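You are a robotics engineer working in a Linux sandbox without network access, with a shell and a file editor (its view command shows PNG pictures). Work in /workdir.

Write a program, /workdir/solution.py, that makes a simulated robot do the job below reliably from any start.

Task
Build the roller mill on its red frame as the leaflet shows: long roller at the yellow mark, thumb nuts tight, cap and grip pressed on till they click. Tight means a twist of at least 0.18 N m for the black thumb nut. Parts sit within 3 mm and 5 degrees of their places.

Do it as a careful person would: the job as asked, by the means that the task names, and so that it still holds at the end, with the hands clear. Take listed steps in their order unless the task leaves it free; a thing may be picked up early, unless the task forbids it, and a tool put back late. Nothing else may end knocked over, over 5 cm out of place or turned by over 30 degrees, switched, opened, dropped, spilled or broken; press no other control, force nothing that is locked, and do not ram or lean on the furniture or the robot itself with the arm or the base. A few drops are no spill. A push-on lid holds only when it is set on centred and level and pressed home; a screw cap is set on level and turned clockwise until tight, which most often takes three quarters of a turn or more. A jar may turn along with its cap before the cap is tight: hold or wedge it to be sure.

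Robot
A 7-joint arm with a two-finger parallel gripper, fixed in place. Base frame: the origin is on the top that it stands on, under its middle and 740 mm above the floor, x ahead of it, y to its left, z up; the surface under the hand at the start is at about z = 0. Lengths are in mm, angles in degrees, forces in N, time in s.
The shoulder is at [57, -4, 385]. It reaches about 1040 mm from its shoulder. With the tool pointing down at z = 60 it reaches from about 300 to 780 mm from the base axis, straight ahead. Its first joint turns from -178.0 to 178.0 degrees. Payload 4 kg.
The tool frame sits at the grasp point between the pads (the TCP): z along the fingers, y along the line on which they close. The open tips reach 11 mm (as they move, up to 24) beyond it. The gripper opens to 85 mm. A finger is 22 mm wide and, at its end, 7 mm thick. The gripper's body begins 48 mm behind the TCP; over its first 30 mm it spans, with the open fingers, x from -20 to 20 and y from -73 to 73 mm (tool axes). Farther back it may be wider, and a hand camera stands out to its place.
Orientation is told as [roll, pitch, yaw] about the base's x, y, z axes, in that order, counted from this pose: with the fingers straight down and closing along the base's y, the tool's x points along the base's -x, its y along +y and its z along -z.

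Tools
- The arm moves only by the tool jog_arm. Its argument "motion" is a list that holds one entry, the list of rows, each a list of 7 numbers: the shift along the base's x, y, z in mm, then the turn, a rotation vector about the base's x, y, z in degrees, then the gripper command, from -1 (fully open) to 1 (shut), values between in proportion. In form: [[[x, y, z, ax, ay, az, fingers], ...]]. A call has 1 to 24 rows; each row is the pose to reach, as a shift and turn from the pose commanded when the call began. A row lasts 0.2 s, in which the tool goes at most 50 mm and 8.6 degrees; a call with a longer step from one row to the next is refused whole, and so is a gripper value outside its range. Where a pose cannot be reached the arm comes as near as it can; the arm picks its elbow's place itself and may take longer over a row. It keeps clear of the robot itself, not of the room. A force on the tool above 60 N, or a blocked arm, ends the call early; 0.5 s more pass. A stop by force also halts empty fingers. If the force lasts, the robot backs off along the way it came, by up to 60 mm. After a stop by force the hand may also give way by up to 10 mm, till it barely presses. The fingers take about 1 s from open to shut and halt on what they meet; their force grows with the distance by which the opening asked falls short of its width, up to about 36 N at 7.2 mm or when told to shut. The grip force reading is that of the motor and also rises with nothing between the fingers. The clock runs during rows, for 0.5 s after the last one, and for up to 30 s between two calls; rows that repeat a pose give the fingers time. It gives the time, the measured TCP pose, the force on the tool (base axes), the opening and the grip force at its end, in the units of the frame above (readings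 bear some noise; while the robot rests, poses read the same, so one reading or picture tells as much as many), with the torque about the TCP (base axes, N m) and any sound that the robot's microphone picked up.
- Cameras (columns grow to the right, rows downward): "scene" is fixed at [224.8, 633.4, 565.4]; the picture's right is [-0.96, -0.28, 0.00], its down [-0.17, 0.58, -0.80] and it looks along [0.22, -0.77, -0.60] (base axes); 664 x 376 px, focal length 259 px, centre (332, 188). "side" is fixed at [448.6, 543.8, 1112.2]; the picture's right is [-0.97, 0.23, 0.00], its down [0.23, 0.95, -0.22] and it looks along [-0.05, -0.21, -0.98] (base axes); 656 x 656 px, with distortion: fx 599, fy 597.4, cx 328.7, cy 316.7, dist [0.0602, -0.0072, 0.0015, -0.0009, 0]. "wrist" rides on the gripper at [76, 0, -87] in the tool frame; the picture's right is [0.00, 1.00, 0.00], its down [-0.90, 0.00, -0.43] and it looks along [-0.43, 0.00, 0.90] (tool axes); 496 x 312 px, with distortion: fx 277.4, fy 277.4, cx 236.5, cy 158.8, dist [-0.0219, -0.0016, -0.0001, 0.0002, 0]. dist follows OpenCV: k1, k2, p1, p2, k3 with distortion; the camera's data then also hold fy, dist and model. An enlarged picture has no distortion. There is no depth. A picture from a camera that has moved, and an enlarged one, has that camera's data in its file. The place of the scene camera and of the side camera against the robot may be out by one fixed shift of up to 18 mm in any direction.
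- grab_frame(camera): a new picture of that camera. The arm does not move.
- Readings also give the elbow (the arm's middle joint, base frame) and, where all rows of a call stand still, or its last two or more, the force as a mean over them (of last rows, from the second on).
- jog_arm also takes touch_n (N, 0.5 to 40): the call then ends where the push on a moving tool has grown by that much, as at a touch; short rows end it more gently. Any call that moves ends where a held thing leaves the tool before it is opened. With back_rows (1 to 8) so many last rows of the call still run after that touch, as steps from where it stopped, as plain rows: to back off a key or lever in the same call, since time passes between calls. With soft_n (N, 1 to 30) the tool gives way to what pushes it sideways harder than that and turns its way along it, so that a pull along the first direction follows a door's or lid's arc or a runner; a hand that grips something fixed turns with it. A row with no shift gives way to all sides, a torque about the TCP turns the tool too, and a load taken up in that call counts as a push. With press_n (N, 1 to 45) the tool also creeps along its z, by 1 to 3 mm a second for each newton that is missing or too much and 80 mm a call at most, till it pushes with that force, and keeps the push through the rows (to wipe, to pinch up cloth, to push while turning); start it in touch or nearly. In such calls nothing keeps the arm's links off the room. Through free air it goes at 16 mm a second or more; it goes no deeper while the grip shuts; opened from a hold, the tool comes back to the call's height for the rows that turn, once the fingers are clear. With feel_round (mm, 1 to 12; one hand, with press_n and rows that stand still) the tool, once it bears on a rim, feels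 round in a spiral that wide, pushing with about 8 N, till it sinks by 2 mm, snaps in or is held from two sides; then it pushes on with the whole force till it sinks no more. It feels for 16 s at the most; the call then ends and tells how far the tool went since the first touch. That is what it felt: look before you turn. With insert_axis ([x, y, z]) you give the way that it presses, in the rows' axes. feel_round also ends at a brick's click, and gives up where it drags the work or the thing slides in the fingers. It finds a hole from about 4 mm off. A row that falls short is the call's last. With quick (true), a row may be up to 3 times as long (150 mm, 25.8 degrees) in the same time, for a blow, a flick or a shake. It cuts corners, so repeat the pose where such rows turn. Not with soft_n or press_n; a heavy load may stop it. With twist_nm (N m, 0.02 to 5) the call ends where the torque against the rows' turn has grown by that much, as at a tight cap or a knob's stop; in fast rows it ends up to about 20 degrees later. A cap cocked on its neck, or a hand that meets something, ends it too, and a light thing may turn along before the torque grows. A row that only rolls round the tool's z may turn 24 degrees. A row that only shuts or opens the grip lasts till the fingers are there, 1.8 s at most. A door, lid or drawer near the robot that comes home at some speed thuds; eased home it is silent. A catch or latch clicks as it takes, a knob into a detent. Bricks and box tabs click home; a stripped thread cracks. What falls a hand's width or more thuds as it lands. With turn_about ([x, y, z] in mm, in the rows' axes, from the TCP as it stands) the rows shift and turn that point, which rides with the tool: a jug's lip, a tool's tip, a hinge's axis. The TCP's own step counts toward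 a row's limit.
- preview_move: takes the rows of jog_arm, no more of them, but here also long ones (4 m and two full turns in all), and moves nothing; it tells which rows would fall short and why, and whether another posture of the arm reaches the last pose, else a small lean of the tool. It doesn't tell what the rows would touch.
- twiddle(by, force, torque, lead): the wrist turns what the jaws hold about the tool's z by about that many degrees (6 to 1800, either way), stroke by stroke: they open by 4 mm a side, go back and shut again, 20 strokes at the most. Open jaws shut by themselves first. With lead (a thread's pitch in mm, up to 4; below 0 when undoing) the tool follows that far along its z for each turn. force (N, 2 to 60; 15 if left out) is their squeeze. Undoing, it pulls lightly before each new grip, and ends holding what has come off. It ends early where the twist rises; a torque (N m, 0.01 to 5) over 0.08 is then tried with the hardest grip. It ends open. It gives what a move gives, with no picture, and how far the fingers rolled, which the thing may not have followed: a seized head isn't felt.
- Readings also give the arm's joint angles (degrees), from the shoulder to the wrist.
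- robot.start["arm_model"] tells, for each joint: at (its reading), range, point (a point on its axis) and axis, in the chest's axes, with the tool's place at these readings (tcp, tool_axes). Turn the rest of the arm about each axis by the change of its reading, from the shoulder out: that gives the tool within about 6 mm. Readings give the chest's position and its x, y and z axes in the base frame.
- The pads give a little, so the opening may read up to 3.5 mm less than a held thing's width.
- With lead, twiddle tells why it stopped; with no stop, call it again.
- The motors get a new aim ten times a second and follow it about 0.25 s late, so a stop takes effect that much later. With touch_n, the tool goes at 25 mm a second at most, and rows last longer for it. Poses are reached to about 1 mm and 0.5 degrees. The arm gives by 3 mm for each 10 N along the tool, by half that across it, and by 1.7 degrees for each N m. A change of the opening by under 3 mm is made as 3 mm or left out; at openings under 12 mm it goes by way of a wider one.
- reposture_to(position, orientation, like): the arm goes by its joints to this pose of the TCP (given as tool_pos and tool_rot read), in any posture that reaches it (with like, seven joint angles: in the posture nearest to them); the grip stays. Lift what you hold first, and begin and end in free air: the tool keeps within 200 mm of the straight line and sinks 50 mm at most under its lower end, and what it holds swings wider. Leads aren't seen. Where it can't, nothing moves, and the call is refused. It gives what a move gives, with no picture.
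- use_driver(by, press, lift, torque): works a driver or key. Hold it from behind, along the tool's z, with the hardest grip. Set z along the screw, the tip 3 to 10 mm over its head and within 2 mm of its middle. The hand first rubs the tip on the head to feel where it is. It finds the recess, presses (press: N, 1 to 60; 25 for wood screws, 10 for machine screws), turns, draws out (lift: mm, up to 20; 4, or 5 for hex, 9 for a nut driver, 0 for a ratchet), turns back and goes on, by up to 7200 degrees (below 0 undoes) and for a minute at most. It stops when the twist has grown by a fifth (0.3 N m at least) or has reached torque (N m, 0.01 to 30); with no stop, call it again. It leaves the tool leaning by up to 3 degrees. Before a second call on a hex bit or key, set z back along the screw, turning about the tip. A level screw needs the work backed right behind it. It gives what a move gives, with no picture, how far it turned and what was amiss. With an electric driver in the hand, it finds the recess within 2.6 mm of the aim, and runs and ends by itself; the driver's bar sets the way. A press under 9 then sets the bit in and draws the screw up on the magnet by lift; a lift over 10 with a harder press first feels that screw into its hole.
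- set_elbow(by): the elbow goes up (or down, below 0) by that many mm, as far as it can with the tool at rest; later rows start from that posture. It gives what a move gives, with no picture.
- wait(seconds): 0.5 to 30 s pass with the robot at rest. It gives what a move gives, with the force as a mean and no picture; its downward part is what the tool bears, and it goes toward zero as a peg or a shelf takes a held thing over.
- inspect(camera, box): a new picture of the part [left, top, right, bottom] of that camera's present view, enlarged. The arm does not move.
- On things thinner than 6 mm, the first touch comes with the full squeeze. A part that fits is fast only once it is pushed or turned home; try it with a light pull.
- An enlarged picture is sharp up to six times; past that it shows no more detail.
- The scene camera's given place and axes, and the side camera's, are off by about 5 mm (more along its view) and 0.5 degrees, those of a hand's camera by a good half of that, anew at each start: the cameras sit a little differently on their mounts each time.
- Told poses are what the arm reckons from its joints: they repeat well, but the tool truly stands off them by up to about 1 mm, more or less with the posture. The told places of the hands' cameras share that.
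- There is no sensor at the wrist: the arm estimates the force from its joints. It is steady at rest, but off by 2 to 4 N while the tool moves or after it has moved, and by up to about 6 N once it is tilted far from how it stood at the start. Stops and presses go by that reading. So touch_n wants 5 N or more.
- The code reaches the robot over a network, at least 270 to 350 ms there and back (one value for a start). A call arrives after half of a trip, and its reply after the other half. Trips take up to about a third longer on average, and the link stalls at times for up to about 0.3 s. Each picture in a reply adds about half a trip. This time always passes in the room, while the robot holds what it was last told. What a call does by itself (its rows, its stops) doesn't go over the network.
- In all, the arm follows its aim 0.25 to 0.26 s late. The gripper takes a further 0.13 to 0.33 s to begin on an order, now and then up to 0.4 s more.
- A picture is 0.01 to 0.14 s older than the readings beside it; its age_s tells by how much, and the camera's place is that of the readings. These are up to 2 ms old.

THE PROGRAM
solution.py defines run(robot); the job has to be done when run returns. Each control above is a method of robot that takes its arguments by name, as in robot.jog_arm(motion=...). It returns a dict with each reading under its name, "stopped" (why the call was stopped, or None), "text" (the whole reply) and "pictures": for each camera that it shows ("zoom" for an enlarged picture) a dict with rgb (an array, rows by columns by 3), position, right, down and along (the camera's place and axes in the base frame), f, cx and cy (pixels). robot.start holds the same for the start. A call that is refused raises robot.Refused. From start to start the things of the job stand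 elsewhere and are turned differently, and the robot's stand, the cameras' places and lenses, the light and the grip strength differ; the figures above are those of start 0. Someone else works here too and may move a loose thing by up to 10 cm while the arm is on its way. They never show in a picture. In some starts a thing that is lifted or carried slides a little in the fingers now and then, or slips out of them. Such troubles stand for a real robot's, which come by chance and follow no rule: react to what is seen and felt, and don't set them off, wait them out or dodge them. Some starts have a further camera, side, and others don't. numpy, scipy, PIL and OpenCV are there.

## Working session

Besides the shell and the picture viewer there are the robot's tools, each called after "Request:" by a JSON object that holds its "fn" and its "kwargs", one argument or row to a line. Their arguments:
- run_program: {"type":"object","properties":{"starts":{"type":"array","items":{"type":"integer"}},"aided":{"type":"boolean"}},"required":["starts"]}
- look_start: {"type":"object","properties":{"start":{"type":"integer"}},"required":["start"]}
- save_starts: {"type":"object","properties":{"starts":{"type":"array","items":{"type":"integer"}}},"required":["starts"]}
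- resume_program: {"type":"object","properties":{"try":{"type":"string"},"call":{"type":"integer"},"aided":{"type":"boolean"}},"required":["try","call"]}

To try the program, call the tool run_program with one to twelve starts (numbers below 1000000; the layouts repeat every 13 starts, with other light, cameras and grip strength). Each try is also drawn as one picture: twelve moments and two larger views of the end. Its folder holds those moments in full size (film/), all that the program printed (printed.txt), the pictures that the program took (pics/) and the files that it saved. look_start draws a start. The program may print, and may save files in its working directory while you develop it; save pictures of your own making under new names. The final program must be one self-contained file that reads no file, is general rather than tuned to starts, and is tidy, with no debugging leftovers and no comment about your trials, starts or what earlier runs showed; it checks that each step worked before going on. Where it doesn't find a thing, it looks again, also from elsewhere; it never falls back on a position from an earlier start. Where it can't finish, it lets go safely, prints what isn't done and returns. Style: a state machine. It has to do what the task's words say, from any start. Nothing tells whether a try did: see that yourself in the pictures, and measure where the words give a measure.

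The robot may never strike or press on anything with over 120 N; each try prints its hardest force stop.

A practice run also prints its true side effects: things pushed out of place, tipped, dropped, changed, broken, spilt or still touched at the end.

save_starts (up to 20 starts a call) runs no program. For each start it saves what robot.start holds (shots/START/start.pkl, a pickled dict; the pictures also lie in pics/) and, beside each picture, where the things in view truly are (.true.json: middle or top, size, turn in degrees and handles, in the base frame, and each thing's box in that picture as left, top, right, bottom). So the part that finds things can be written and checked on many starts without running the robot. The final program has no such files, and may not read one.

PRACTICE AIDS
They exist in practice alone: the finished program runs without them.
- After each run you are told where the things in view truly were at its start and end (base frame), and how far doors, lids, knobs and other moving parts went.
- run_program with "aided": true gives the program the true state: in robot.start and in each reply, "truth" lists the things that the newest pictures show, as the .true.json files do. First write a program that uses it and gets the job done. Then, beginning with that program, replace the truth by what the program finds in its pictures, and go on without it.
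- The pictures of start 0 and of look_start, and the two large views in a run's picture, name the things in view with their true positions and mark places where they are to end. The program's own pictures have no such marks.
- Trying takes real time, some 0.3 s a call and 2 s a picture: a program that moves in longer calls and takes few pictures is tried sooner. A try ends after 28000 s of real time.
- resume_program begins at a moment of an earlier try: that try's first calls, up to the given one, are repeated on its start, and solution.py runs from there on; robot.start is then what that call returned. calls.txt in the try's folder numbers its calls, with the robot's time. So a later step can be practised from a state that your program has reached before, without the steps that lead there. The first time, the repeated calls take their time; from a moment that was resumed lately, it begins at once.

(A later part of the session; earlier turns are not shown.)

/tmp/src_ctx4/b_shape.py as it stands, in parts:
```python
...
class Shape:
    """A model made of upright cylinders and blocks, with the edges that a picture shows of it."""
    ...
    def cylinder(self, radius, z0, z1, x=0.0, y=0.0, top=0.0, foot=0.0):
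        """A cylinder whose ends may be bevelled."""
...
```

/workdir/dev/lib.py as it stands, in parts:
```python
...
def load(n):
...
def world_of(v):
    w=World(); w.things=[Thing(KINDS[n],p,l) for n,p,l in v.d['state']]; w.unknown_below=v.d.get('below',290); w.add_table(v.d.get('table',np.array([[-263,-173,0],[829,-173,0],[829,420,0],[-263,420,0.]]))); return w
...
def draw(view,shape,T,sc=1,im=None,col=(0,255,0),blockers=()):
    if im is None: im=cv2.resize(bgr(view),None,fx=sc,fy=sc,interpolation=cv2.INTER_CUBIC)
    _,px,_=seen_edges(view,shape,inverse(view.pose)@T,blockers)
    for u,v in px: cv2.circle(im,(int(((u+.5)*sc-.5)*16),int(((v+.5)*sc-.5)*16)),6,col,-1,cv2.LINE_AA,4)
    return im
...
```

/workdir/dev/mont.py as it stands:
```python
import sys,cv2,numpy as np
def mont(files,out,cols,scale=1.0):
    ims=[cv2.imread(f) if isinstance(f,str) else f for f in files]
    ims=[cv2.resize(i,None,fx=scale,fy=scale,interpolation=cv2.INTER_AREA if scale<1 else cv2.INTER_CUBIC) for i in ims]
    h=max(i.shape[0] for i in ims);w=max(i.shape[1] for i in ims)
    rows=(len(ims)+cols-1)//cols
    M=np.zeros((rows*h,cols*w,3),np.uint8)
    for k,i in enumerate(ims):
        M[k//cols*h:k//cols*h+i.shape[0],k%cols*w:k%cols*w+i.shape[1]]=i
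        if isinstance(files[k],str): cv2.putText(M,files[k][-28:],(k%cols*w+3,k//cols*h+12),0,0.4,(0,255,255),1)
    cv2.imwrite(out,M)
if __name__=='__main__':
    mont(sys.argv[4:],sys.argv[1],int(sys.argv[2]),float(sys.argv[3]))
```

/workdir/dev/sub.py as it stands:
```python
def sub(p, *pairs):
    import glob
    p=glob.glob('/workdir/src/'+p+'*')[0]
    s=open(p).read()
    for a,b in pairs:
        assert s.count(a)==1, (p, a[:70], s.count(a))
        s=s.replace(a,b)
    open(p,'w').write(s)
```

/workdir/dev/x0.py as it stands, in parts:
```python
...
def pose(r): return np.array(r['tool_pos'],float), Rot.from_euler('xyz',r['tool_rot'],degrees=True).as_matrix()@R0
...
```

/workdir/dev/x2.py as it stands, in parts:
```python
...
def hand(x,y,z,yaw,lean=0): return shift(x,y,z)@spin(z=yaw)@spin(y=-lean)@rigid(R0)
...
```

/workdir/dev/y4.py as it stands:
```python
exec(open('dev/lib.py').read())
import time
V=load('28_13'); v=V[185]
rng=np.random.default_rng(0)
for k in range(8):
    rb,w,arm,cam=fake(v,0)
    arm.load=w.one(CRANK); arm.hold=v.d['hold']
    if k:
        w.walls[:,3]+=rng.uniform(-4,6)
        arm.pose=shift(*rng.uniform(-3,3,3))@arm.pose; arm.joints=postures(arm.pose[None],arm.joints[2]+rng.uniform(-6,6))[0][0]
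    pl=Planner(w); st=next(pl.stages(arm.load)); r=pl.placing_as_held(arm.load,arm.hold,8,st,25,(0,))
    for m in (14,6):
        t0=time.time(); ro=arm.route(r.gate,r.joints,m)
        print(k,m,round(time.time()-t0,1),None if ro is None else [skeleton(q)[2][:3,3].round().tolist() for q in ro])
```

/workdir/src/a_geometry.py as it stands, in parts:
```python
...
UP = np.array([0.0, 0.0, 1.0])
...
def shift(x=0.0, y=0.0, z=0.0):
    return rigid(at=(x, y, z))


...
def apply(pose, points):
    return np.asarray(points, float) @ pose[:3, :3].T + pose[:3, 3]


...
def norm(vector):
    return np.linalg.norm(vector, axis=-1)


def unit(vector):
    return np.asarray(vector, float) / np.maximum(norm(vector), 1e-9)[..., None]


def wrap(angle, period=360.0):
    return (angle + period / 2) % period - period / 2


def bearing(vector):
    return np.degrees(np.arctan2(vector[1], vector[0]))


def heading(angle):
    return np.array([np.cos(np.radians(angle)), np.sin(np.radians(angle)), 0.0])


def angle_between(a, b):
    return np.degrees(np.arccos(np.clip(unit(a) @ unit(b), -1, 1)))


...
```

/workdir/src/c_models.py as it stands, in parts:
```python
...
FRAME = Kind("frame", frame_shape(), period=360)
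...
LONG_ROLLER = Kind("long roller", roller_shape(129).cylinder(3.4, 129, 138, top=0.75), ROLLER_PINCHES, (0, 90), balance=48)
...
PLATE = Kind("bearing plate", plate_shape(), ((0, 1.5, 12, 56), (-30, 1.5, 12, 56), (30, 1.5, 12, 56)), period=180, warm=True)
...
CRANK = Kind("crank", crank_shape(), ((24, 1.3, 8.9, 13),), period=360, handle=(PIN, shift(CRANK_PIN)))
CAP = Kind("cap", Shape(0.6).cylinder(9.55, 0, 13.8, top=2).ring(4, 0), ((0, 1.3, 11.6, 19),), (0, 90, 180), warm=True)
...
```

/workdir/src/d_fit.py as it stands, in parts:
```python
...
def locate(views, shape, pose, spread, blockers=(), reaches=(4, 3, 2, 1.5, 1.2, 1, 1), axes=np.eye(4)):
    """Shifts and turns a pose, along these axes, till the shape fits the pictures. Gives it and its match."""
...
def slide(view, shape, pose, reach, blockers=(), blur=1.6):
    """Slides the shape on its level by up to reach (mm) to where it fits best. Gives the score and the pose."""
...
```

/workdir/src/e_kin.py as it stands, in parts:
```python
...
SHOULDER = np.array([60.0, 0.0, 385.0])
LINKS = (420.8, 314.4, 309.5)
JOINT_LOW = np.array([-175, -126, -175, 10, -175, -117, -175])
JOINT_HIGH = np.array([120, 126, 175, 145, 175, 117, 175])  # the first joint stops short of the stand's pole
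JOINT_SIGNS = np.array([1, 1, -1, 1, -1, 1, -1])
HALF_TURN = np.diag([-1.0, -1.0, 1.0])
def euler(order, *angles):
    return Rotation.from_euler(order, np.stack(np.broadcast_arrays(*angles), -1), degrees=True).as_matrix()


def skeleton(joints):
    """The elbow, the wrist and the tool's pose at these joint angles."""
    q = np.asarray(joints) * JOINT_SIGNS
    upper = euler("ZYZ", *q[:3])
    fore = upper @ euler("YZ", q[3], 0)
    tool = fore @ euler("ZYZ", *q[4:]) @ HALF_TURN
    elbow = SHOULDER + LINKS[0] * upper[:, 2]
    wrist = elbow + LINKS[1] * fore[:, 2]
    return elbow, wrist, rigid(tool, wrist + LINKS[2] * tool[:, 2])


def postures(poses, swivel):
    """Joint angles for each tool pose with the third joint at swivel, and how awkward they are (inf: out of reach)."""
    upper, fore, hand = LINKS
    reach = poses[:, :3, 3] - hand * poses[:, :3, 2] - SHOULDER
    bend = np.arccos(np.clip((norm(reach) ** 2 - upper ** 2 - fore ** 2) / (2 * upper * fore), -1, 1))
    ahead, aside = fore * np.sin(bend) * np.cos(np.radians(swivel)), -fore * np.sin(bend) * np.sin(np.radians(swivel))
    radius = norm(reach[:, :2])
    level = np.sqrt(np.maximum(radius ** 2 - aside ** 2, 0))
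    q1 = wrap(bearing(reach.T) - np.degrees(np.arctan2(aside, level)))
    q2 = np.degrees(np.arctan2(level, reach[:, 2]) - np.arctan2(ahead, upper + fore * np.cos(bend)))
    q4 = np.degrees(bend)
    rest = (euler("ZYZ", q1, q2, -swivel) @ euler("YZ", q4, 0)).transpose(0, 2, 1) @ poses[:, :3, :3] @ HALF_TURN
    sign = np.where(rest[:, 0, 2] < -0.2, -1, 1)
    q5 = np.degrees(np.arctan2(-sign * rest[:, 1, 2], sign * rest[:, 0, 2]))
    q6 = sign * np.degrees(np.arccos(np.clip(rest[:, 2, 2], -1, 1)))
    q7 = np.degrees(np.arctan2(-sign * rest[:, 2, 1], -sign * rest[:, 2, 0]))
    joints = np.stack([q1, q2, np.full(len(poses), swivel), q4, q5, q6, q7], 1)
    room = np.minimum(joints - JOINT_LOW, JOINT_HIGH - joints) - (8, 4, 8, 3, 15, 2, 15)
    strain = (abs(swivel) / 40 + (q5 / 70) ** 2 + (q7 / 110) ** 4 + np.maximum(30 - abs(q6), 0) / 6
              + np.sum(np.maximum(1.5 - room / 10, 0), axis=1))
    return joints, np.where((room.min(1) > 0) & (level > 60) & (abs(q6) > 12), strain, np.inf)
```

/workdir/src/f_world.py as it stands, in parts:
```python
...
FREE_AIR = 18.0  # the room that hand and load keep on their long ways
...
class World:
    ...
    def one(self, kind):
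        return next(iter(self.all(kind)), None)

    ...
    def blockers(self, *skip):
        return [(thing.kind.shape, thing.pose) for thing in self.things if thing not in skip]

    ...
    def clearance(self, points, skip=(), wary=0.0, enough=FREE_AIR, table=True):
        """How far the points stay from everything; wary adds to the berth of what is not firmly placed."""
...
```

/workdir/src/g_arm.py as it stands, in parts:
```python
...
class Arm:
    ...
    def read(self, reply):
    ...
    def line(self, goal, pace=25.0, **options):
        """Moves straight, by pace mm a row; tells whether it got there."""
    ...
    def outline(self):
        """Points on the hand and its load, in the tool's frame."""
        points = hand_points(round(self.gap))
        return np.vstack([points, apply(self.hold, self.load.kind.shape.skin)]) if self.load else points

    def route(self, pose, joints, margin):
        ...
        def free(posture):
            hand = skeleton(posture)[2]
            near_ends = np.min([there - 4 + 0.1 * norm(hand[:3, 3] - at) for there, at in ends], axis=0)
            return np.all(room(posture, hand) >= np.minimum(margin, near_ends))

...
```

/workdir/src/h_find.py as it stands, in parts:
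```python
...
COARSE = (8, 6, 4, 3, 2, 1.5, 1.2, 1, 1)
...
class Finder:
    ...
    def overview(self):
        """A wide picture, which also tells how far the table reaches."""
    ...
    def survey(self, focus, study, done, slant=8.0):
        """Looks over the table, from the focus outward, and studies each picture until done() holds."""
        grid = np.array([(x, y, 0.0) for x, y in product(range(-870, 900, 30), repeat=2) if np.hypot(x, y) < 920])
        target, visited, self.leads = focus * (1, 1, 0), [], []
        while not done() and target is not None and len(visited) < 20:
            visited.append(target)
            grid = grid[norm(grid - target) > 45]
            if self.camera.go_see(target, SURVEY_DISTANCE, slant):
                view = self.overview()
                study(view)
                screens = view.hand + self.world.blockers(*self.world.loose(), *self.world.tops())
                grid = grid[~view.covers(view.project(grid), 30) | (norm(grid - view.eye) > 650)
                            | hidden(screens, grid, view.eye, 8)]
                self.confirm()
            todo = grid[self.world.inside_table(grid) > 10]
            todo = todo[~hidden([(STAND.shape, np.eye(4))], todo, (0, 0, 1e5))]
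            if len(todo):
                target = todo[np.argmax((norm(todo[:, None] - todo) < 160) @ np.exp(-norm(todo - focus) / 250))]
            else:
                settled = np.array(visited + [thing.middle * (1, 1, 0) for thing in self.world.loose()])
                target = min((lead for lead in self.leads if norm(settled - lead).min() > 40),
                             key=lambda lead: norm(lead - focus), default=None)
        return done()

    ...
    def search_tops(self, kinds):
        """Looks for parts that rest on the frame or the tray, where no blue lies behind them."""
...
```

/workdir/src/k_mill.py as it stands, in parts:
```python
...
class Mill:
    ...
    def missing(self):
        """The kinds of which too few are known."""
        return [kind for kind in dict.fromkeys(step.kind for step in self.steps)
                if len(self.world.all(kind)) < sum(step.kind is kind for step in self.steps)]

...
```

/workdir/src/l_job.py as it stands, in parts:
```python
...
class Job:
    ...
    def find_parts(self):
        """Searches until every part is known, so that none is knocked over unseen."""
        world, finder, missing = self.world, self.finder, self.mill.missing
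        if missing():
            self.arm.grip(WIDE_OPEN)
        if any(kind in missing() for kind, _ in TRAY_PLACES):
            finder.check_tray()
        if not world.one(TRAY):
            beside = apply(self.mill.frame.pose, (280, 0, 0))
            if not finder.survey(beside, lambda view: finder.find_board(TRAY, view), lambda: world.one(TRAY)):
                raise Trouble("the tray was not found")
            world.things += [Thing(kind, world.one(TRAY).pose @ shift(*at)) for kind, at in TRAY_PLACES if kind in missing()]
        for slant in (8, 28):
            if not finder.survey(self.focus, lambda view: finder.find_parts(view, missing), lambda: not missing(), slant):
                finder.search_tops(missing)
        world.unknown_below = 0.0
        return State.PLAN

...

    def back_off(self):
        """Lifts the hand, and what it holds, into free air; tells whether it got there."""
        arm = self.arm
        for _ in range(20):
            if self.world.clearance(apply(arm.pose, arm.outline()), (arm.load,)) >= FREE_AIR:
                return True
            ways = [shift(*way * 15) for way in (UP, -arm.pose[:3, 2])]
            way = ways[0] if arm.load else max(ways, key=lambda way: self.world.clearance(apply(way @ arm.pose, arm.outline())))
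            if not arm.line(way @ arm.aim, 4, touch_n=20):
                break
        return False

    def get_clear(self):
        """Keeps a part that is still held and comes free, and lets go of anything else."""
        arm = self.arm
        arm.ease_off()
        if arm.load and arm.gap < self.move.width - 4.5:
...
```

```bash
cd /workdir; export OMP_NUM_THREADS=1; python - <<'E'
exec(open('dev/sub.py').read())
sub('e_', ("""LINKS = (420.8, 314.4, 309.5)
""","""LINKS = (420.8, 314.4, 309.5)
SIDESTEPS = (-11.8, 12.8)  # along the axes of the shoulder and of the elbow
"""),
("""def skeleton(joints):""","""def sidestep(q1, upper):
    return SIDESTEPS[0] * euler("ZY", q1, 0)[..., 1] + SIDESTEPS[1] * upper[..., 1]


def skeleton(joints):"""),
("""    elbow = SHOULDER + LINKS[0] * upper[:, 2]
""","""    elbow = SHOULDER + LINKS[0] * upper[:, 2] + sidestep(q[0], upper)
"""),
("""    reach = poses[:, :3, 3] - hand * poses[:, :3, 2] - SHOULDER
    bend = np.arccos(np.clip((norm(reach) ** 2 - upper ** 2 - fore ** 2) / (2 * upper * fore), -1, 1))
    ahead, aside = fore * np.sin(bend) * np.cos(np.radians(swivel)), -fore * np.sin(bend) * np.sin(np.radians(swivel))
    radius = norm(reach[:, :2])
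    level = np.sqrt(np.maximum(radius ** 2 - aside ** 2, 0))
    q1 = wrap(bearing(reach.T) - np.degrees(np.arctan2(aside, level)))
    q2 = np.degrees(np.arctan2(level, reach[:, 2]) - np.arctan2(ahead, upper + fore * np.cos(bend)))
    q4 = np.degrees(bend)
    rest = (euler("ZYZ", q1, q2, -swivel) @ euler("YZ", q4, 0)).transpose(0, 2, 1) @ poses[:, :3, :3] @ HALF_TURN
""","""    offset = 0
    for _ in range(2 if swivel else 1):
        reach = poses[:, :3, 3] - hand * poses[:, :3, 2] - SHOULDER - offset
        bend = np.arccos(np.clip((norm(reach) ** 2 - upper ** 2 - fore ** 2) / (2 * upper * fore), -1, 1))
        ahead, aside, _ = fore * np.sin(bend) * heading(-swivel)[:, None]
        level = np.sqrt(np.maximum(norm(reach[:, :2]) ** 2 - aside ** 2, 0))
        q1 = wrap(bearing(reach.T) - np.degrees(np.arctan2(aside, level)))
        q2 = np.degrees(np.arctan2(level, reach[:, 2]) - np.arctan2(ahead, upper + fore * np.cos(bend)))
        shoulder = euler("ZYZ", q1, q2, -swivel)
        offset = sidestep(q1, shoulder)
    q4 = np.degrees(bend)
    rest = (shoulder @ euler("YZ", q4, 0)).transpose(0, 2, 1) @ poses[:, :3, :3] @ HALF_TURN
"""))
E
cat > dev/y5.py <<'E'
exec(open('dev/lib.py').read())
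V=load('28_13')
D=[]
for v in V:
    h=skeleton(v.d['joints'])[2]; q=postures(v.d['hand'][None],v.d['joints'][2])[0][0]
    D.append(np.r_[v.d['joints'][:3],h[:3,3]-v.d['hand'][:3,3], abs(q-v.d['joints']).max()])
D=np.array(D); print(D[np.argsort(D[:,2])][[0,1,5,10,20,30,60,100,-10,-1]].round(1)); print(abs(D).max(0))
E
python dev/y5.py; python dev/y4.py; cat src/a_geometry.py | sed -n 1,104p
```

```text
[[  89.    44.6 -119.8    0.3    0.3    0.3    0.5]
 [  96.    85.9  -85.1   -0.2    0.     0.     0.2]
 [  46.2   11.9  -56.3    0.     0.3    0.5    0. ]
 [  12.6   31.7  -29.4    0.6   -0.5   -0.2    0.1]
 [  12.7   40.7  -27.3    0.7   -0.1    0.4    0.2]
 [  19.6   18.4  -24.1   -0.1    0.1    0.1    0.1]
 [  21.9   68.8   -1.4    0.4    0.    -0.1    0.2]
 [  26.4   74.6   -0.1   -0.2    0.4    0.3    0.1]
 [  39.9   18.5    1.9    0.8   -0.1   -0.     0.1]
 [  49.8   18.3   15.8    0.3   -0.1    0.3    0.1]]
[ 96.1   88.8  119.8    0.93   1.31   0.84   0.73]
0 14 0.2 None
0 6 0.6 [[-157.0, 172.0, 62.0], [-157.0, 218.0, 62.0], [-157.0, 313.0, 122.0], [290.0, 382.0, 93.0], [271.0, 357.0, 68.0]]
1 14 0.2 None
1 6 0.6 [[-159.0, 170.0, 59.0], [-158.0, 215.0, 89.0], [-158.0, 310.0, 119.0], [271.0, 357.0, 93.0], [271.0, 357.0, 68.0]]
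2 14 0.5 [[-157.0, 174.0, 62.0], [-156.0, 219.0, 62.0], [-156.0, 269.0, 77.0], [-156.0, 314.0, 122.0], [276.0, 364.0, 93.0], [271.0, 357.0, 68.0]]
2 6 0.4 [[-157.0, 174.0, 62.0], [-156.0, 314.0, 122.0], [271.0, 357.0, 93.0], [271.0, 357.0, 68.0]]
3 14 0.2 None
3 6 0.6 [[-160.0, 175.0, 59.0], [-160.0, 220.0, 89.0], [-160.0, 315.0, 119.0], [271.0, 357.0, 93.0], [271.0, 357.0, 68.0]]
4 14 0.2 None
4 6 0.6 [[-155.0, 173.0, 61.0], [-155.0, 218.0, 61.0], [-155.0, 313.0, 121.0], [290.0, 382.0, 93.0], [271.0, 357.0, 68.0]]
5 14 0.3 None
5 6 0.3 None
6 14 0.2 None
6 6 0.6 [[-154.0, 176.0, 63.0], [-154.0, 221.0, 93.0], [-154.0, 316.0, 123.0], [276.0, 364.0, 93.0], [271.0, 357.0, 68.0]]
7 14 0.2 None
7 6 0.5 [[-158.0, 171.0, 63.0], [-158.0, 216.0, 93.0], [-158.0, 310.0, 123.0], [290.0, 382.0, 93.0], [271.0, 357.0, 68.0]]
"""Builds the roller mill from its leaflet, as a state machine.

Lengths are in mm, angles in degrees, forces in N. Poses are 4 x 4 matrices.
Every thing is found by fitting the edges of its model to pictures of the hand camera.
"""
from copy import copy
from dataclasses import dataclass
from enum import Enum, auto
from functools import cached_property, lru_cache
from itertools import chain, islice, product

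import cv2
import numpy as np
from scipy.sparse.csgraph import dijkstra
from scipy.spatial.transform import Rotation

# ---------------------------------------------------------------- geometry

UP = np.array([0.0, 0.0, 1.0])


def rigid(turn=None, at=(0, 0, 0)):
    pose = np.eye(4)
    pose[:3, 3] = at
    if turn is not None:
        pose[:3, :3] = turn
    return pose


def shift(x=0.0, y=0.0, z=0.0):
    return rigid(at=(x, y, z))


def spin(x=0.0, y=0.0, z=0.0):
    """A turn by this rotation vector."""
    return rigid(cv2.Rodrigues(np.radians([float(x), y, z]))[0])


def nudge(six):
    return shift(*six[:3]) @ spin(*six[3:])


def inverse(pose):
    return np.linalg.inv(pose)


def apply(pose, points):
    return np.asarray(points, float) @ pose[:3, :3].T + pose[:3, 3]


def rotvec(pose):
    return Rotation.from_matrix(pose[:3, :3]).as_rotvec(degrees=True)


def rotvec_between(poses, pose):
    return Rotation.from_matrix(poses[:, :3, :3] @ pose[:3, :3].T).as_rotvec(degrees=True)


def norm(vector):
    return np.linalg.norm(vector, axis=-1)


def unit(vector):
    return np.asarray(vector, float) / np.maximum(norm(vector), 1e-9)[..., None]


def wrap(angle, period=360.0):
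    return (angle + period / 2) % period - period / 2


def bearing(vector):
    return np.degrees(np.arctan2(vector[1], vector[0]))


def heading(angle):
    return np.array([np.cos(np.radians(angle)), np.sin(np.radians(angle)), 0.0])


def angle_between(a, b):
    return np.degrees(np.arccos(np.clip(unit(a) @ unit(b), -1, 1)))


def swing(a, b):
    """The shortest turn that takes direction a to direction b."""
    return spin(*(unit(np.cross(a, b)) * angle_between(a, b)))


def turned_about(pose, point, turn):
    return shift(*point) @ turn @ shift(*-np.asarray(point)) @ pose


def apart(a, b):
    """How far two poses differ, with a degree counted as a millimetre."""
    return max(norm((a - b)[:3, 3]), norm(rotvec(a @ inverse(b))))


def nearest(poses, pose):
    return min(poses, key=lambda each: norm(rotvec(each @ inverse(pose))) + norm((each - pose)[:2, 3]))


def steps(low, high, step):
    return np.linspace(low, high, max(2, int(abs(high - low) / step + 1.87)))
```

```bash
cd /workdir; export OMP_NUM_THREADS=1; python - <<'E'
exec(open('dev/sub.py').read())
sub('g_', ("there - 4 + 0.1 * norm(hand[:3, 3] - at) for there, at in ends]","there - 4 + margin * norm(hand[:3, 3] - at) / 140 for there, at in ends]"))
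sub('l_', ('''    def back_off(self):
        """Lifts the hand, and what it holds, into free air; tells whether it got there."""
        arm = self.arm
        for _ in range(20):
            if self.world.clearance(apply(arm.pose, arm.outline()), (arm.load,)) >= FREE_AIR:
                return True
            ways = [shift(*way * 15) for way in (UP, -arm.pose[:3, 2])]
            way = ways[0] if arm.load else max(ways, key=lambda way: self.world.clearance(apply(way @ arm.pose, arm.outline())))
            if not arm.line(way @ arm.aim, 4, touch_n=20):
                break
        return False
''','''    def back_off(self):
        """Lifts the hand, and what it holds, as long as that gains room; tells whether nothing held it back."""
        arm = self.arm

        def room(way):
            return self.world.clearance(apply(shift(*way) @ arm.pose, arm.outline()), (arm.load,), table=False)

        for _ in range(20):
            way = 15 * UP if arm.load else max((15 * UP, -15 * arm.pose[:3, 2]), key=room)
            here, low = room((0, 0, 0)), apply(arm.pose, arm.outline())[:, 2].min() < self.world.unknown_below + FREE_AIR
            if here > 4 and room(way) < min(here + (-0.5 if low else 0.5), 8 if low else np.inf):
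                break
            if not arm.line(shift(*way) @ arm.aim, 4, touch_n=20):
                return False
        return True
'''))
sub('h_', ('''        target, visited, self.leads = focus * (1, 1, 0), [], []
        while not done() and target is not None and len(visited) < 20:
''','''        target, visited, self.leads, pictures = focus * (1, 1, 0), [], [], 0
        while not done() and target is not None and pictures < 20:
'''),
('''                view = self.overview()
                study(view)
''','''                view, pictures = self.overview(), pictures + 1
                study(view)
'''))
sub('l_', ('''        for slant in (8, 28):
            if not finder.survey(self.focus, lambda view: finder.find_parts(view, missing), lambda: not missing(), slant):
                finder.search_tops(missing)
''','''        for slant in (8, 28):
            finder.survey(self.focus, lambda view: finder.find_parts(view, missing), lambda: not missing(), slant)
        finder.search_tops(missing)
'''))
E
python dev/y4.py | cut -c1-60; grep -n "search_tops\|found \|STATE FIND" runs/0{14,21,28}_start*/log.txt | awk -F: '{print $1}' | uniq -c | head -40
```

```text
0 14 0.2 None
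0 6 0.6 [[-157.0, 172.0, 62.0], [-157.0, 218.0, 62.0], [-157
1 14 0.2 None
1 6 0.6 [[-159.0, 170.0, 59.0], [-158.0, 215.0, 89.0], [-158
2 14 0.5 [[-157.0, 174.0, 62.0], [-156.0, 219.0, 62.0], [-15
2 6 0.4 [[-157.0, 174.0, 62.0], [-156.0, 314.0, 122.0], [271
3 14 0.2 None
3 6 0.6 [[-160.0, 175.0, 59.0], [-160.0, 220.0, 89.0], [-160
4 14 0.2 None
4 6 0.6 [[-155.0, 173.0, 61.0], [-155.0, 218.0, 61.0], [-155
5 14 0.3 None
5 6 0.8 [[-159.0, 174.0, 63.0], [-159.0, 219.0, 93.0], [276.
6 14 0.2 None
6 6 0.6 [[-154.0, 176.0, 63.0], [-154.0, 221.0, 93.0], [-154
7 14 0.2 None
7 6 0.6 [[-158.0, 171.0, 63.0], [-158.0, 216.0, 93.0], [-158
     14 runs/014_start0/log.txt
     15 runs/014_start10/log.txt
     13 runs/014_start3/log.txt
     14 runs/014_start6/log.txt
     37 runs/021_start1/log.txt
     16 runs/021_start2/log.txt
     22 runs/021_start4/log.txt
     16 runs/021_start7/log.txt
     23 runs/028_start13/log.txt
     17 runs/028_start15/log.txt
     23 runs/028_start17/log.txt
     24 runs/028_start19/log.txt
```

```bash
cd /workdir; export OMP_NUM_THREADS=1; python - <<'E'
exec(open('dev/sub.py').read())
sub('l_', ('''            here, low = room((0, 0, 0)), apply(arm.pose, arm.outline())[:, 2].min() < self.world.unknown_below + FREE_AIR
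            if here > 4 and room(way) < min(here + (-0.5 if low else 0.5), 8 if low else np.inf):
''','''            here, there = room((0, 0, 0)), room(way)
            high_enough = apply(arm.pose, arm.outline())[:, 2].min() > self.world.unknown_below + FREE_AIR
            if here > 4 and there < (here + 0.5 if high_enough else min(here, 8) - 0.5):
'''))
E
cat src/b_shape.py src/d_fit.py; grep -n "sight.*long roller" runs/02[4-8]_*/log.txt | tail -14
```

```text
# ---------------------------------------------------------------- shapes


class Shape:
    """A model made of upright cylinders and blocks, with the edges that a picture shows of it."""

    def __init__(self, step=1.0):
        self.step = step
        self.cylinders, self.blocks, self.flanks = [], [], []
        self.points, self.tangents = np.zeros((0, 3)), np.zeros((0, 3))

    def trace(self, points, tangents):
        self.points = np.vstack([self.points, points])
        self.tangents = np.vstack([self.tangents, np.broadcast_to(tangents, points.shape)])
        return self

    def line(self, a, b):
        a, b = np.array(a, float), np.array(b, float)
        count = max(2, int(norm(b - a) / self.step + 0.37))
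        return self.trace(a + np.outer((np.arange(count) + 0.5) / count, b - a), unit(b - a))

    def outline(self, corners, z):
        for a, b in zip(corners, np.roll(corners, 1, axis=0)):
            self.line((*a, z), (*b, z))
        return self

    def rectangle(self, x0, x1, y0, y1, z):
        return self.outline([(x0, y0), (x1, y0), (x1, y1), (x0, y1)], z)

    def hexagon(self, flats, z, down_to=None):
        """A hexagon with a corner on the x axis."""
        corners = [heading(60 * k)[:2] * flats / np.sqrt(3) for k in range(6)]
        for corner in corners if down_to is not None else ():
            self.line((*corner, z), (*corner, down_to))
        return self.outline(corners, z)

    def ring(self, radius, z, x=0.0, y=0.0):
        count = max(20, int(2 * np.pi * radius / self.step))
        radial = np.array([heading(a) for a in np.arange(count) * 360 / count])
        return self.trace(radial * radius + (x, y, z), np.cross(UP, radial))

    def core(self, radius, z0, z1, x=0.0, y=0.0):
        self.cylinders.append((x, y, radius, z0, z1))
        return self

    def cylinder(self, radius, z0, z1, x=0.0, y=0.0, top=0.0, foot=0.0):
        """A cylinder whose ends may be bevelled."""
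        self.flanks.append((x, y, radius, z0 + foot, z1 - top))
        self.core(radius, z0 + foot, z1 - top, x, y)
        self.ring(radius, z0 + foot, x, y).ring(radius, z1 - top, x, y)
        if top:
            self.core(radius - top, z1 - top, z1, x, y).ring(radius - top, z1, x, y)
        if foot:
            self.core(radius - foot, z0, z0 + foot, x, y).ring(radius - foot, z0, x, y)
        return self

    def solid(self, x0, x1, y0, y1, z0, z1):
        self.blocks.append(np.sort([(x0, y0, z0), (x1, y1, z1)], axis=0))
        return self

    def block(self, x0, x1, y0, y1, z0, z1):
        for x, y in product((x0, x1), (y0, y1)):
            self.line((x, y, z0), (x, y, z1))
        return self.solid(x0, x1, y0, y1, z0, z1).rectangle(x0, x1, y0, y1, z0).rectangle(x0, x1, y0, y1, z1)

    def edges(self, eye):
        """Points and directions of the edges that are seen from this place."""
        points, tangents = [self.points], [self.tangents]
        for x, y, radius, z0, z1 in self.flanks:
            away = eye[:2] - (x, y)
            if norm(away) > 1.2 * radius:
                heights = steps(z0, z1, self.step)[1:-1]
                for side in (-1, 1):
                    rim = heading(bearing(away) + side * np.degrees(np.arccos(radius / norm(away))))
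                    points.append(rim * radius + (x, y, 0) + np.outer(heights, UP))
                    tangents.append(np.tile(UP, (len(heights), 1)))
        points, tangents = np.vstack(points), np.vstack(tangents)
        seen = ~self.hides(points, eye) & (abs(np.sum(unit(eye - points) * tangents, axis=1)) < 0.97)
        return points[seen], tangents[seen]

    def hides(self, points, eye, grow=-0.08):
        """Whether the shape lies between each point and the eye."""
        ray = eye - points
        ray[ray == 0] = 1e-9
        hidden = np.zeros(len(points), bool)
        for low, high in self.blocks:
            a, b = (low - grow - points) / ray, (high + grow - points) / ray
            hidden |= np.maximum(np.minimum(a, b).max(1), 0) < np.minimum(np.maximum(a, b).min(1), 1)
        square = np.sum(ray[:, :2] ** 2, axis=1)
        for x, y, radius, z0, z1 in self.cylinders:
            off = points[:, :2] - (x, y)
            nearest = -np.sum(off * ray[:, :2], axis=1) / square
            half = np.sqrt(np.maximum(nearest ** 2 - (np.sum(off ** 2, axis=1) - (radius + grow) ** 2) / square, 0))
            a, b = (z0 - grow - points[:, 2]) / ray[:, 2], (z1 + grow - points[:, 2]) / ray[:, 2]
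            enter = np.maximum(np.maximum(nearest - half, np.minimum(a, b)), 0)
            hidden |= enter < np.minimum(np.minimum(nearest + half, np.maximum(a, b)), 1)
        return hidden

    def distance(self, points):
        """How far each point lies outside the shape."""
        columns = np.ascontiguousarray(points.T)
        gaps = [abs(columns - (low + high)[:, None] / 2) - (high - low)[:, None] / 2 for low, high in self.blocks]
        gaps += [np.array([np.hypot(columns[0] - x, columns[1] - y) - radius, abs(columns[2] - (z0 + z1) / 2) - (z1 - z0) / 2])
                 for x, y, radius, z0, z1 in self.cylinders]
        return np.min([np.sqrt(np.sum(np.maximum(gap, 0) ** 2, axis=0)) + np.minimum(gap.max(0), 0) for gap in gaps], axis=0)

    @cached_property
    def hulls(self):
        """For each solid, points that span it."""
        circle = np.array([heading(a) for a in range(0, 360, 20)])
        return [np.array(list(product(*box.T))) for box in self.blocks] + [
            np.vstack([circle * radius + (x, y, z0), circle * radius + (x, y, z1)])
            for x, y, radius, z0, z1 in self.cylinders]

    @cached_property
    def ball(self):
        """The middle and the radius of a ball round the shape."""
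        corners = np.vstack(self.hulls)
        middle = (corners.min(0) + corners.max(0)) / 2
        return middle, norm(corners - middle).max() + 1

    @cached_property
    def skin(self):
        """Points all over the surface."""
        step, patches = max(3.0, 2 * self.step), []
        for (low, high), face in product(self.blocks, range(3)):
            axes = [(low[k], high[k]) if k == face else steps(low[k], high[k], step) for k in range(3)]
            patches.append(np.stack(np.meshgrid(*axes), -1).reshape(-1, 3))
        for x, y, radius, z0, z1 in self.cylinders:
            circle = np.array([heading(a) for a in steps(0, 360, min(30, np.degrees(step / radius)))])
            patches += [circle * radius + (x, y, z) for z in steps(z0, z1, step)]
            patches += [circle * r + (x, y, z) for r in steps(0, radius, 2 * step)[1:-1] for z in (z0, z1)]
        points = np.vstack(patches)
        return points[self.distance(points) > -0.5]


# ---------------------------------------------------------------- pictures and edge fitting


class View:
    """An undistorted picture and the pose of its camera (x right, y down, z along)."""

    def __init__(self, picture, told=None, correction=np.eye(4)):
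        axes = np.array([picture["right"], picture["down"], picture["along"]]).T
        self.told = rigid(Rotation.from_matrix(axes).as_matrix(), picture["position"]) if told is None else told
        self.correct(correction)
        self.rgb = np.asarray(picture["rgb"], np.float32)
        self.focal, self.centre = picture["f"], np.array([picture["cx"], picture["cy"]]) - 0.5
        self.size = np.array(self.rgb.shape[1::-1])
        self.hand = []  # the fingers, where they are in the picture
        self.fields = {}

    def correct(self, correction):
        self.pose = self.told @ correction
        self.eye = self.pose[:3, 3]
        vars(self).pop("ground", None)

    def two_tone(self, mask):
        """The same view with a mask in place of its picture."""
        view = copy(self)
        view.rgb, view.fields = np.dstack([mask * np.float32(100) + 50] * 3), {}
        return view

    def pixels(self, in_camera):
        return in_camera[:, :2] / np.maximum(in_camera[:, 2:], 1.0) * self.focal + self.centre

    def project(self, points):
        return self.pixels(apply(inverse(self.pose), np.atleast_2d(points)))

    def covers(self, pixels, border=3):
        return np.all((pixels > border) & (pixels < self.size - 1 - border), axis=-1)

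    def on_level(self, pixels, z):
        """The points at this height that pixels show."""
        rays = (np.asarray(pixels) - self.centre) / self.focal @ self.pose[:3, :2].T + self.pose[:3, 2]
        return self.eye + rays * (z - self.eye[2]) / np.minimum(rays[..., 2:], -0.02)

    @cached_property
    def ground(self):
        """For each pixel, the point that it would show of a bare table."""
        return self.on_level(np.dstack(np.meshgrid(*map(np.arange, self.size))), 0.0)

    @cached_property
    def blueness(self):
        """About 0.4 on the table, 0 on grey things, below -0.3 on warm ones."""
        smooth = cv2.GaussianBlur(self.rgb, (0, 0), 0.9) + 10
        return np.log(smooth[..., 2] / smooth[..., 0])

    def covered(self, blockers, grow):
        """The pixels in which these things stand before the table."""
        ground = self.ground[::2, ::2]
        coarse = hidden(blockers, ground.reshape(-1, 3), self.eye, grow).reshape(ground.shape[:2])
        return coarse.repeat(2, 0).repeat(2, 1)[:self.size[1], :self.size[0]]

    def field(self, blur):
        """The colour structure tensor (xx, yy, xy), in units of the picture's grain."""
        if blur not in self.fields:
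            smooth = cv2.GaussianBlur(np.sqrt(self.rgb + 6), (0, 0), blur)
            gx, gy = cv2.Scharr(smooth, -1, 1, 0) / 32, cv2.Scharr(smooth, -1, 0, 1) / 32
            tensor = np.dstack([(gx * gx).sum(2), (gy * gy).sum(2), (gx * gy).sum(2)])
            grain = 6 * np.median(tensor[..., 0] + tensor[..., 1]) + (0.08 / blur) ** 2
            self.fields[blur] = (tensor / grain).astype(np.float32)
        return self.fields[blur]


def sample(image, pixels):
    pixels = np.atleast_3d(pixels.astype(np.float32)) if pixels.ndim == 3 else pixels.astype(np.float32)[:, None]
    return cv2.remap(image, pixels, None, cv2.INTER_LINEAR, borderMode=cv2.BORDER_CONSTANT)


def hidden(blockers, points, eye, grow=0.4):
    """Whether any of the (shape, pose) pairs lies between each point and the eye."""
    covered = np.zeros(len(points), bool)
    for shape, pose in blockers:
        local, own_eye = apply(inverse(pose), points), apply(inverse(pose), eye)
        middle, radius = shape.ball
        rays = unit(local - own_eye)
        near = ~covered & (norm(np.cross(rays, middle - own_eye)) < radius + grow)
        if near.any():
            covered[near] = shape.hides(local[near], own_eye, grow)
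    return covered


def seen_edges(view, shape, in_camera, blockers=()):
    """The shape's unhidden edge points, their pixels and their normals in the picture."""
    points, tangents = shape.edges(inverse(in_camera)[:3, 3])
    pixels = view.pixels(apply(in_camera, points))
    along = unit(view.pixels(apply(in_camera, points + 0.2 * tangents)) - pixels)
    free = view.covers(pixels)
    free[free] = ~hidden([*blockers, *view.hand], apply(view.pose @ in_camera, points[free]), view.eye)
    return points[free], pixels[free], along[free, ::-1] * (1, -1)


def edge_offsets(view, pixels, normals, reach):
    """How far along each normal the likeliest edge lies, and how clear it is (0 to 1)."""
    offsets = np.arange(-np.ceil(2 * reach) - 1, np.ceil(2 * reach) + 1.5, 1.0)
    tensor = sample(view.field(1.0), pixels[:, None] + offsets[:, None] * normals[:, None])
    nx, ny = normals[:, :1], normals[:, 1:]
    across = np.maximum(tensor[..., 0] * nx * nx + tensor[..., 1] * ny * ny + 2 * tensor[..., 2] * nx * ny, 0)
    total = tensor[..., 0] + tensor[..., 1]
    strength = np.sqrt(across)
    before, here, after = strength[:, :-2], strength[:, 1:-1], strength[:, 2:]
    clear = (across / (total + 1) * (across / (total + 1e-6)) ** 3)[:, 1:-1] * ((here >= before) & (here > after))
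    place = offsets[1:-1] + np.clip(0.5 * (before - after) / np.minimum(before - 2 * here + after, -1e-6), -0.5, 0.5)
    best = np.argmax(clear * (here + 1e-6) ** 0.25 * np.exp(-0.5 * (place / reach) ** 2), axis=1)
    rows = np.arange(len(pixels))
    return place[rows, best], clear[rows, best]


def adjust(terms, spread, reaches=(4, 3, 2, 1.5, 1.2, 1, 1)):
    """Finds the parameters that lay models on their edges.

    A term is (view, shape, function from the parameters to the shape's pose in the camera, blockers);
    spread tells how far each parameter may lie from zero. Gives the parameters and each term's match.
    """
    spread = np.asarray(spread, float)
    values, matches = np.zeros(len(spread)), []
    for reach in reaches:
        normal, right, matches = np.diag(spread ** -2.0), -values * spread ** -2.0, []
        for view, shape, place, blockers in terms:
            points, pixels, normals = seen_edges(view, shape, place(values), blockers)
            if len(points) < 8:
                matches.append(0.0)
                continue
            offsets, clear = edge_offsets(view, pixels, normals, reach)
            slopes = np.array([np.sum((view.pixels(apply(place(values + 0.01 * e), points)) - pixels) * normals, 1) / 0.01
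                               for e in np.eye(len(spread))]).T
            weights = clear / (1 + (offsets / (0.7 * reach)) ** 2) ** 2 * min(1, 150 / len(points)) / reach ** 2
            normal += slopes.T @ (slopes * weights[:, None])
            right += slopes.T @ (offsets * weights)
            matches.append(float(np.mean(clear * np.exp(-0.5 * (offsets / 1.2) ** 2))))
        values = values + np.linalg.solve(normal, right)
    return values, matches


def locate(views, shape, pose, spread, blockers=(), reaches=(4, 3, 2, 1.5, 1.2, 1, 1), axes=np.eye(4)):
    """Shifts and turns a pose, along these axes, till the shape fits the pictures. Gives it and its match."""
    pivot = rigid(axes[:3, :3], apply(pose, shape.ball[0]))
    from_pivot = inverse(pivot) @ pose
    terms = [(view, shape, lambda six, to_view=inverse(view.pose) @ pivot: to_view @ nudge(six) @ from_pivot, blockers)
             for view in views]
    six, matches = adjust(terms, np.maximum(spread, 1e-3), reaches)
    return pivot @ nudge(six) @ from_pivot, float(np.mean(matches))


def best(fits):
    """Of pairs that end in a match, the one with the best."""
    return max(fits, key=lambda pair: pair[1], default=(None, 0.0))


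def slide(view, shape, pose, reach, blockers=(), blur=1.6):
    """Slides the shape on its level by up to reach (mm) to where it fits best. Gives the score and the pose."""
    points, pixels, normals = seen_edges(view, shape, inverse(view.pose) @ pose, blockers)
    if len(pixels) < 12:
        return 0.0, pose
    every = max(1, len(pixels) // 160)
    pixels, normals = pixels[::every], normals[::every]
    stride = max(1, int(blur))
    span = int(min(reach * view.focal / norm(pose[:3, 3] - view.eye), 250) / stride) + 1
    tensor = view.field(blur)[::stride, ::stride]
    total = tensor[..., 0] + tensor[..., 1] + 2
    cosine, sine = (np.pad(part / total, span + 1) for part in (tensor[..., 0] - tensor[..., 1], 2 * tensor[..., 2]))
    score = np.zeros((2 * span + 1, 2 * span + 1), np.float32)
    for (u, v), (nx, ny) in zip(np.rint(pixels / stride).astype(int) + 1, normals.astype(np.float32)):
        window = np.s_[v:v + 2 * span + 1, u:u + 2 * span + 1]
        score += (nx * nx - ny * ny) * cosine[window] + 2 * nx * ny * sine[window]
    v, u = np.unravel_index(np.argmax(score), score.shape)
    middle = apply(pose, points.mean(0))
    moved = view.on_level(view.project(middle)[0] + (np.array([u, v]) - span) * stride, middle[2])
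    return float(score[v, u] / len(pixels)), shift(*(moved - middle)) @ pose


runs/028_start15/log.txt:519:[288]   sight 122 long roller match 0.72 by [0.41 0.58 0.  ] -0.49
runs/028_start15/log.txt:680:[491]   sight 150 long roller match 0.73 by [ 0.15 -0.24  0.  ] 0.39
runs/028_start15/log.txt:760:[533]   sight 164 long roller match 0.24 by [-0.11 -0.07 -0.  ] -28.65
runs/028_start15/log.txt:886:[640]   sight 183 long roller match 0.22 by [-0.19  0.3   0.  ] -0.0
runs/028_start17/log.txt:442:[246]   sight 126 long roller match 0.68 by [ 0.08 -0.07  0.  ] 8.53
runs/028_start17/log.txt:689:[365]   sight 170 long roller match 0.77 by [-0.02  0.25  0.  ] 0.15
runs/028_start17/log.txt:849:[561]   sight 198 long roller match 0.75 by [-0.55 -0.15  0.  ] -0.08
runs/028_start17/log.txt:929:[600]   sight 212 long roller match 0.0 by [0. 0. 0.] -30.0
runs/028_start17/log.txt:1077:[713]   sight 234 long roller match 0.36 by [-0.02 -0.57  0.  ] 0.0
runs/028_start19/log.txt:432:[321]   sight 126 long roller match 0.77 by [ 0.69  0.11 -0.  ] -25.99
runs/028_start19/log.txt:635:[433]   sight 165 long roller match 0.68 by [-0.23 -0.18  0.  ] 0.3
runs/028_start19/log.txt:864:[671]   sight 199 long roller match 0.6 by [0.44 0.08 0.  ] -0.8
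runs/028_start19/log.txt:942:[708]   sight 213 long roller match 0.0 by [0. 0. 0.] -30.0
runs/028_start19/log.txt:1126:[844]   sight 241 long roller match 0.36 by [-0.11  0.06  0.  ] -0.0
```

```bash
cd /workdir; export OMP_NUM_THREADS=1; cat > dev/y6.py <<'E'
exec(open('dev/lib.py').read())
HUB=Shape(0.5).cylinder(10.55,120,130).cylinder(3.4,130,138,top=0.75)
ims=[]
for run,i in (('28_15',183),('28_17',234),('28_19',241)):
    V=load(run); v=V[i]; w=world_of(v); r=w.one(LONG_ROLLER)
    bl=w.blockers(r,w.one(CRANK))
    s,p=slide(v,HUB,r.pose,4,bl,2.0)
    p,m=locate([v],HUB,p,(1,1,0,0,0,0),bl,COARSE[1:])
    print(run,round(s,2),round(m,2),(p-r.pose)[:3,3])
    ims.append(draw(v,HUB,p,blockers=bl))
mont(ims,'view/a.png',3)
E
python dev/y6.py; grep -A12 "sight 234\|sight 241" runs/028_start1[79]/log.txt | grep -E "lowered|check" | cut -c1-170
```

```text
28_15 0.53 0.51 [-1.26 -1.79  0.  ]
28_17 0.55 0.5 [-1.01 -1.61  0.  ]
28_19 0.5 0.46 [-1.7  -0.88  0.  ]
runs/028_start17/log.txt-[718]   lowered to [-0.54  0.07  2.95] above 2 F [-0.5 -0.7  6. ]
runs/028_start19/log.txt-[848]   lowered to [0.12 0.43 7.41] above 2 F [1.8 1.2 0.5]
runs/028_start19/log.txt-[865]   lowered to [-0.96  1.43  1.11] above 2 F [ 2.1 -1.9 -3. ]
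```

View /workdir/view/a.png

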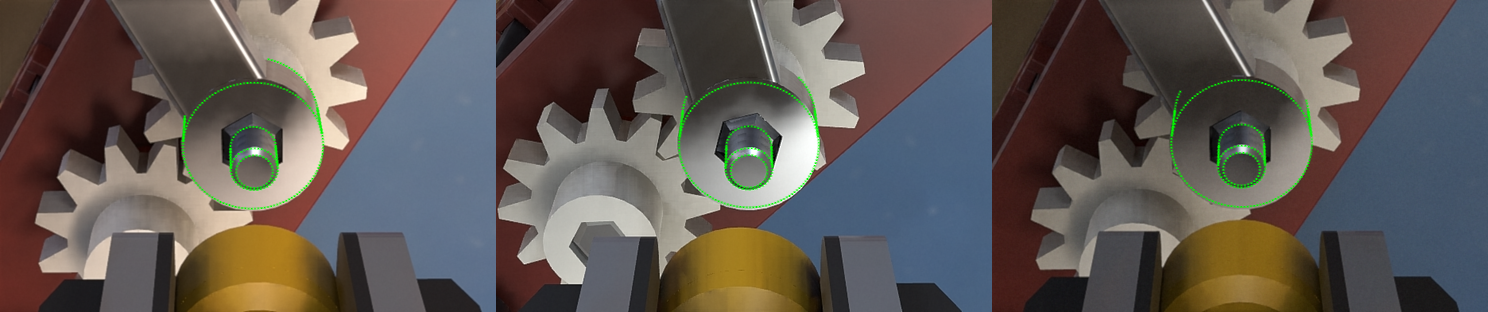

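```bash
cd /workdir; export OMP_NUM_THREADS=1; cat > dev/y6.py <<'E'
exec(open('dev/lib.py').read())
ims=[]
for run in ('28_15','28_17','28_19'):
    V=load(run); n=len(V)
    idx=[i for i in range(n-9,n) if any(s[0]=='cap' and not s[2] for s in V[i].d['state'])]
    print(run,idx)
    for i in idx:
        v=V[i]; w=world_of(v); cap=w.one(CAP); F=w.one(FRAME).pose; pl=w.one(PLATE)
        bl=w.blockers(cap)
        nominal=F@shift(17,0,153.9)
        pp,pm=locate([v],PLATE.shape,pl.pose,(1,1,0,0,0,0),w.blockers(pl),COARSE[1:])
        s,p=slide(v,CAP.shape,nominal,5,bl,2.0)
        p,m=locate([v],CAP.shape,p,(1,1,0,0,0,0),bl,COARSE[1:])
        d=unit((p[:3,3]-v.eye)*(1,1,0))
        print(i,round(m,2),(p-nominal)[:3,3].round(1),'away',d.round(2),'slant',round(angle_between(v.eye-p[:3,3],UP)),'plate',round(pm,2),(pp-pl.pose)[:3,3].round(1), 'model',(cap.pose-nominal)[:3,3].round(1))
E
python dev/y6.py
```

```text
28_15 [185, 186, 187, 188, 189, 190, 191, 192]
185 0.68 [-2.   1.5  0. ] away [-0.83 -0.56 -0.  ] slant 26 plate 0.91 [-0.4  0.1  0. ] model [0.8 1.2 0. ]
186 0.76 [-1.1  1.9  0. ] away [ 0.8 -0.6 -0. ] slant 19 plate 0.71 [-0.7  0.1  0. ] model [0.8 1.2 0. ]
187 0.89 [-0.7  1.7  0. ] away [ 0.8 -0.6 -0. ] slant 19 plate 0.86 [-0.1  0.1  0. ] model [0.8 1.2 0. ]
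188 0.65 [-0.8  1.3  0. ] away [-1.   -0.05 -0.  ] slant 23 plate 0.82 [ 0.1 -0.6 -0. ] model [0.4 1.  0. ]
189 0.81 [-1.1  1.9  0. ] away [-1.   -0.05 -0.  ] slant 23 plate 0.82 [-0.  0.  0.] model [0.4 1.  0. ]
190 0.59 [0.4 0.8 0. ] away [-1.   -0.05 -0.  ] slant 22 plate 0.83 [-0.   0.2 -0. ] model [0.4 1.  0. ]
191 0.8 [0.4 0.7 0. ] away [-1.   -0.05 -0.  ] slant 22 plate 0.84 [ 0.  0. -0.] model [0.4 1.  0. ]
192 0.44 [2.  0.4 0. ] away [-1.   -0.05 -0.  ] slant 18 plate 0.67 [ 0.   0.2 -0. ] model [0.4 1.  0. ]
28_17 [236, 237, 238, 239]
236 0.67 [-1.2  0.2  0. ] away [-0.72 -0.7  -0.  ] slant 27 plate 0.8 [ 0.   0.5 -0. ] model [0.1 0.2 0. ]
237 0.68 [-1.2  0.9  0. ] away [-1.    0.01 -0.  ] slant 22 plate 0.78 [0.7 0.6 0. ] model [-1.   0.2  0. ]
238 0.81 [-1.8  0.1  0. ] away [-1.    0.01 -0.  ] slant 22 plate 0.79 [-0. -0.  0.] model [-1.   0.2  0. ]
239 0.51 [-1.2 -0.4  0. ] away [-1.    0.01 -0.  ] slant 18 plate 0.69 [-0.4 -0.6  0. ] model [-1.   0.2  0. ]
28_19 [243, 244, 245, 246, 247, 248]
243 0.69 [-2.   0.6  0. ] away [-0.85 -0.52 -0.  ] slant 26 plate 0.9 [-0.4  0.1  0. ] model [0.1 0.2 0. ]
244 0.73 [-1.4  0.6 -0. ] away [ 0.77 -0.64 -0.  ] slant 19 plate 0.7 [-0.8 -0.2  0. ] model [0.1 0.2 0. ]
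245 0.89 [-0.7  0.8  0. ] away [ 0.77 -0.64 -0.  ] slant 19 plate 0.84 [ 0.1  0.1 -0. ] model [0.1 0.2 0. ]
246 0.63 [-1.   0.8  0. ] away [-1.    0.01 -0.  ] slant 22 plate 0.78 [ 0.2 -0.1  0. ] model [-0.7  0.8  0. ]
247 0.78 [-1.2  0.9  0. ] away [-1.    0.01 -0.  ] slant 22 plate 0.77 [0. 0. 0.] model [-0.7  0.8  0. ]
248 0.5 [-0.7  0.9  0. ] away [-1.  0. -0.] slant 18 plate 0.64 [-0.   0.3 -0. ] model [-0.7  0.8  0. ]
```

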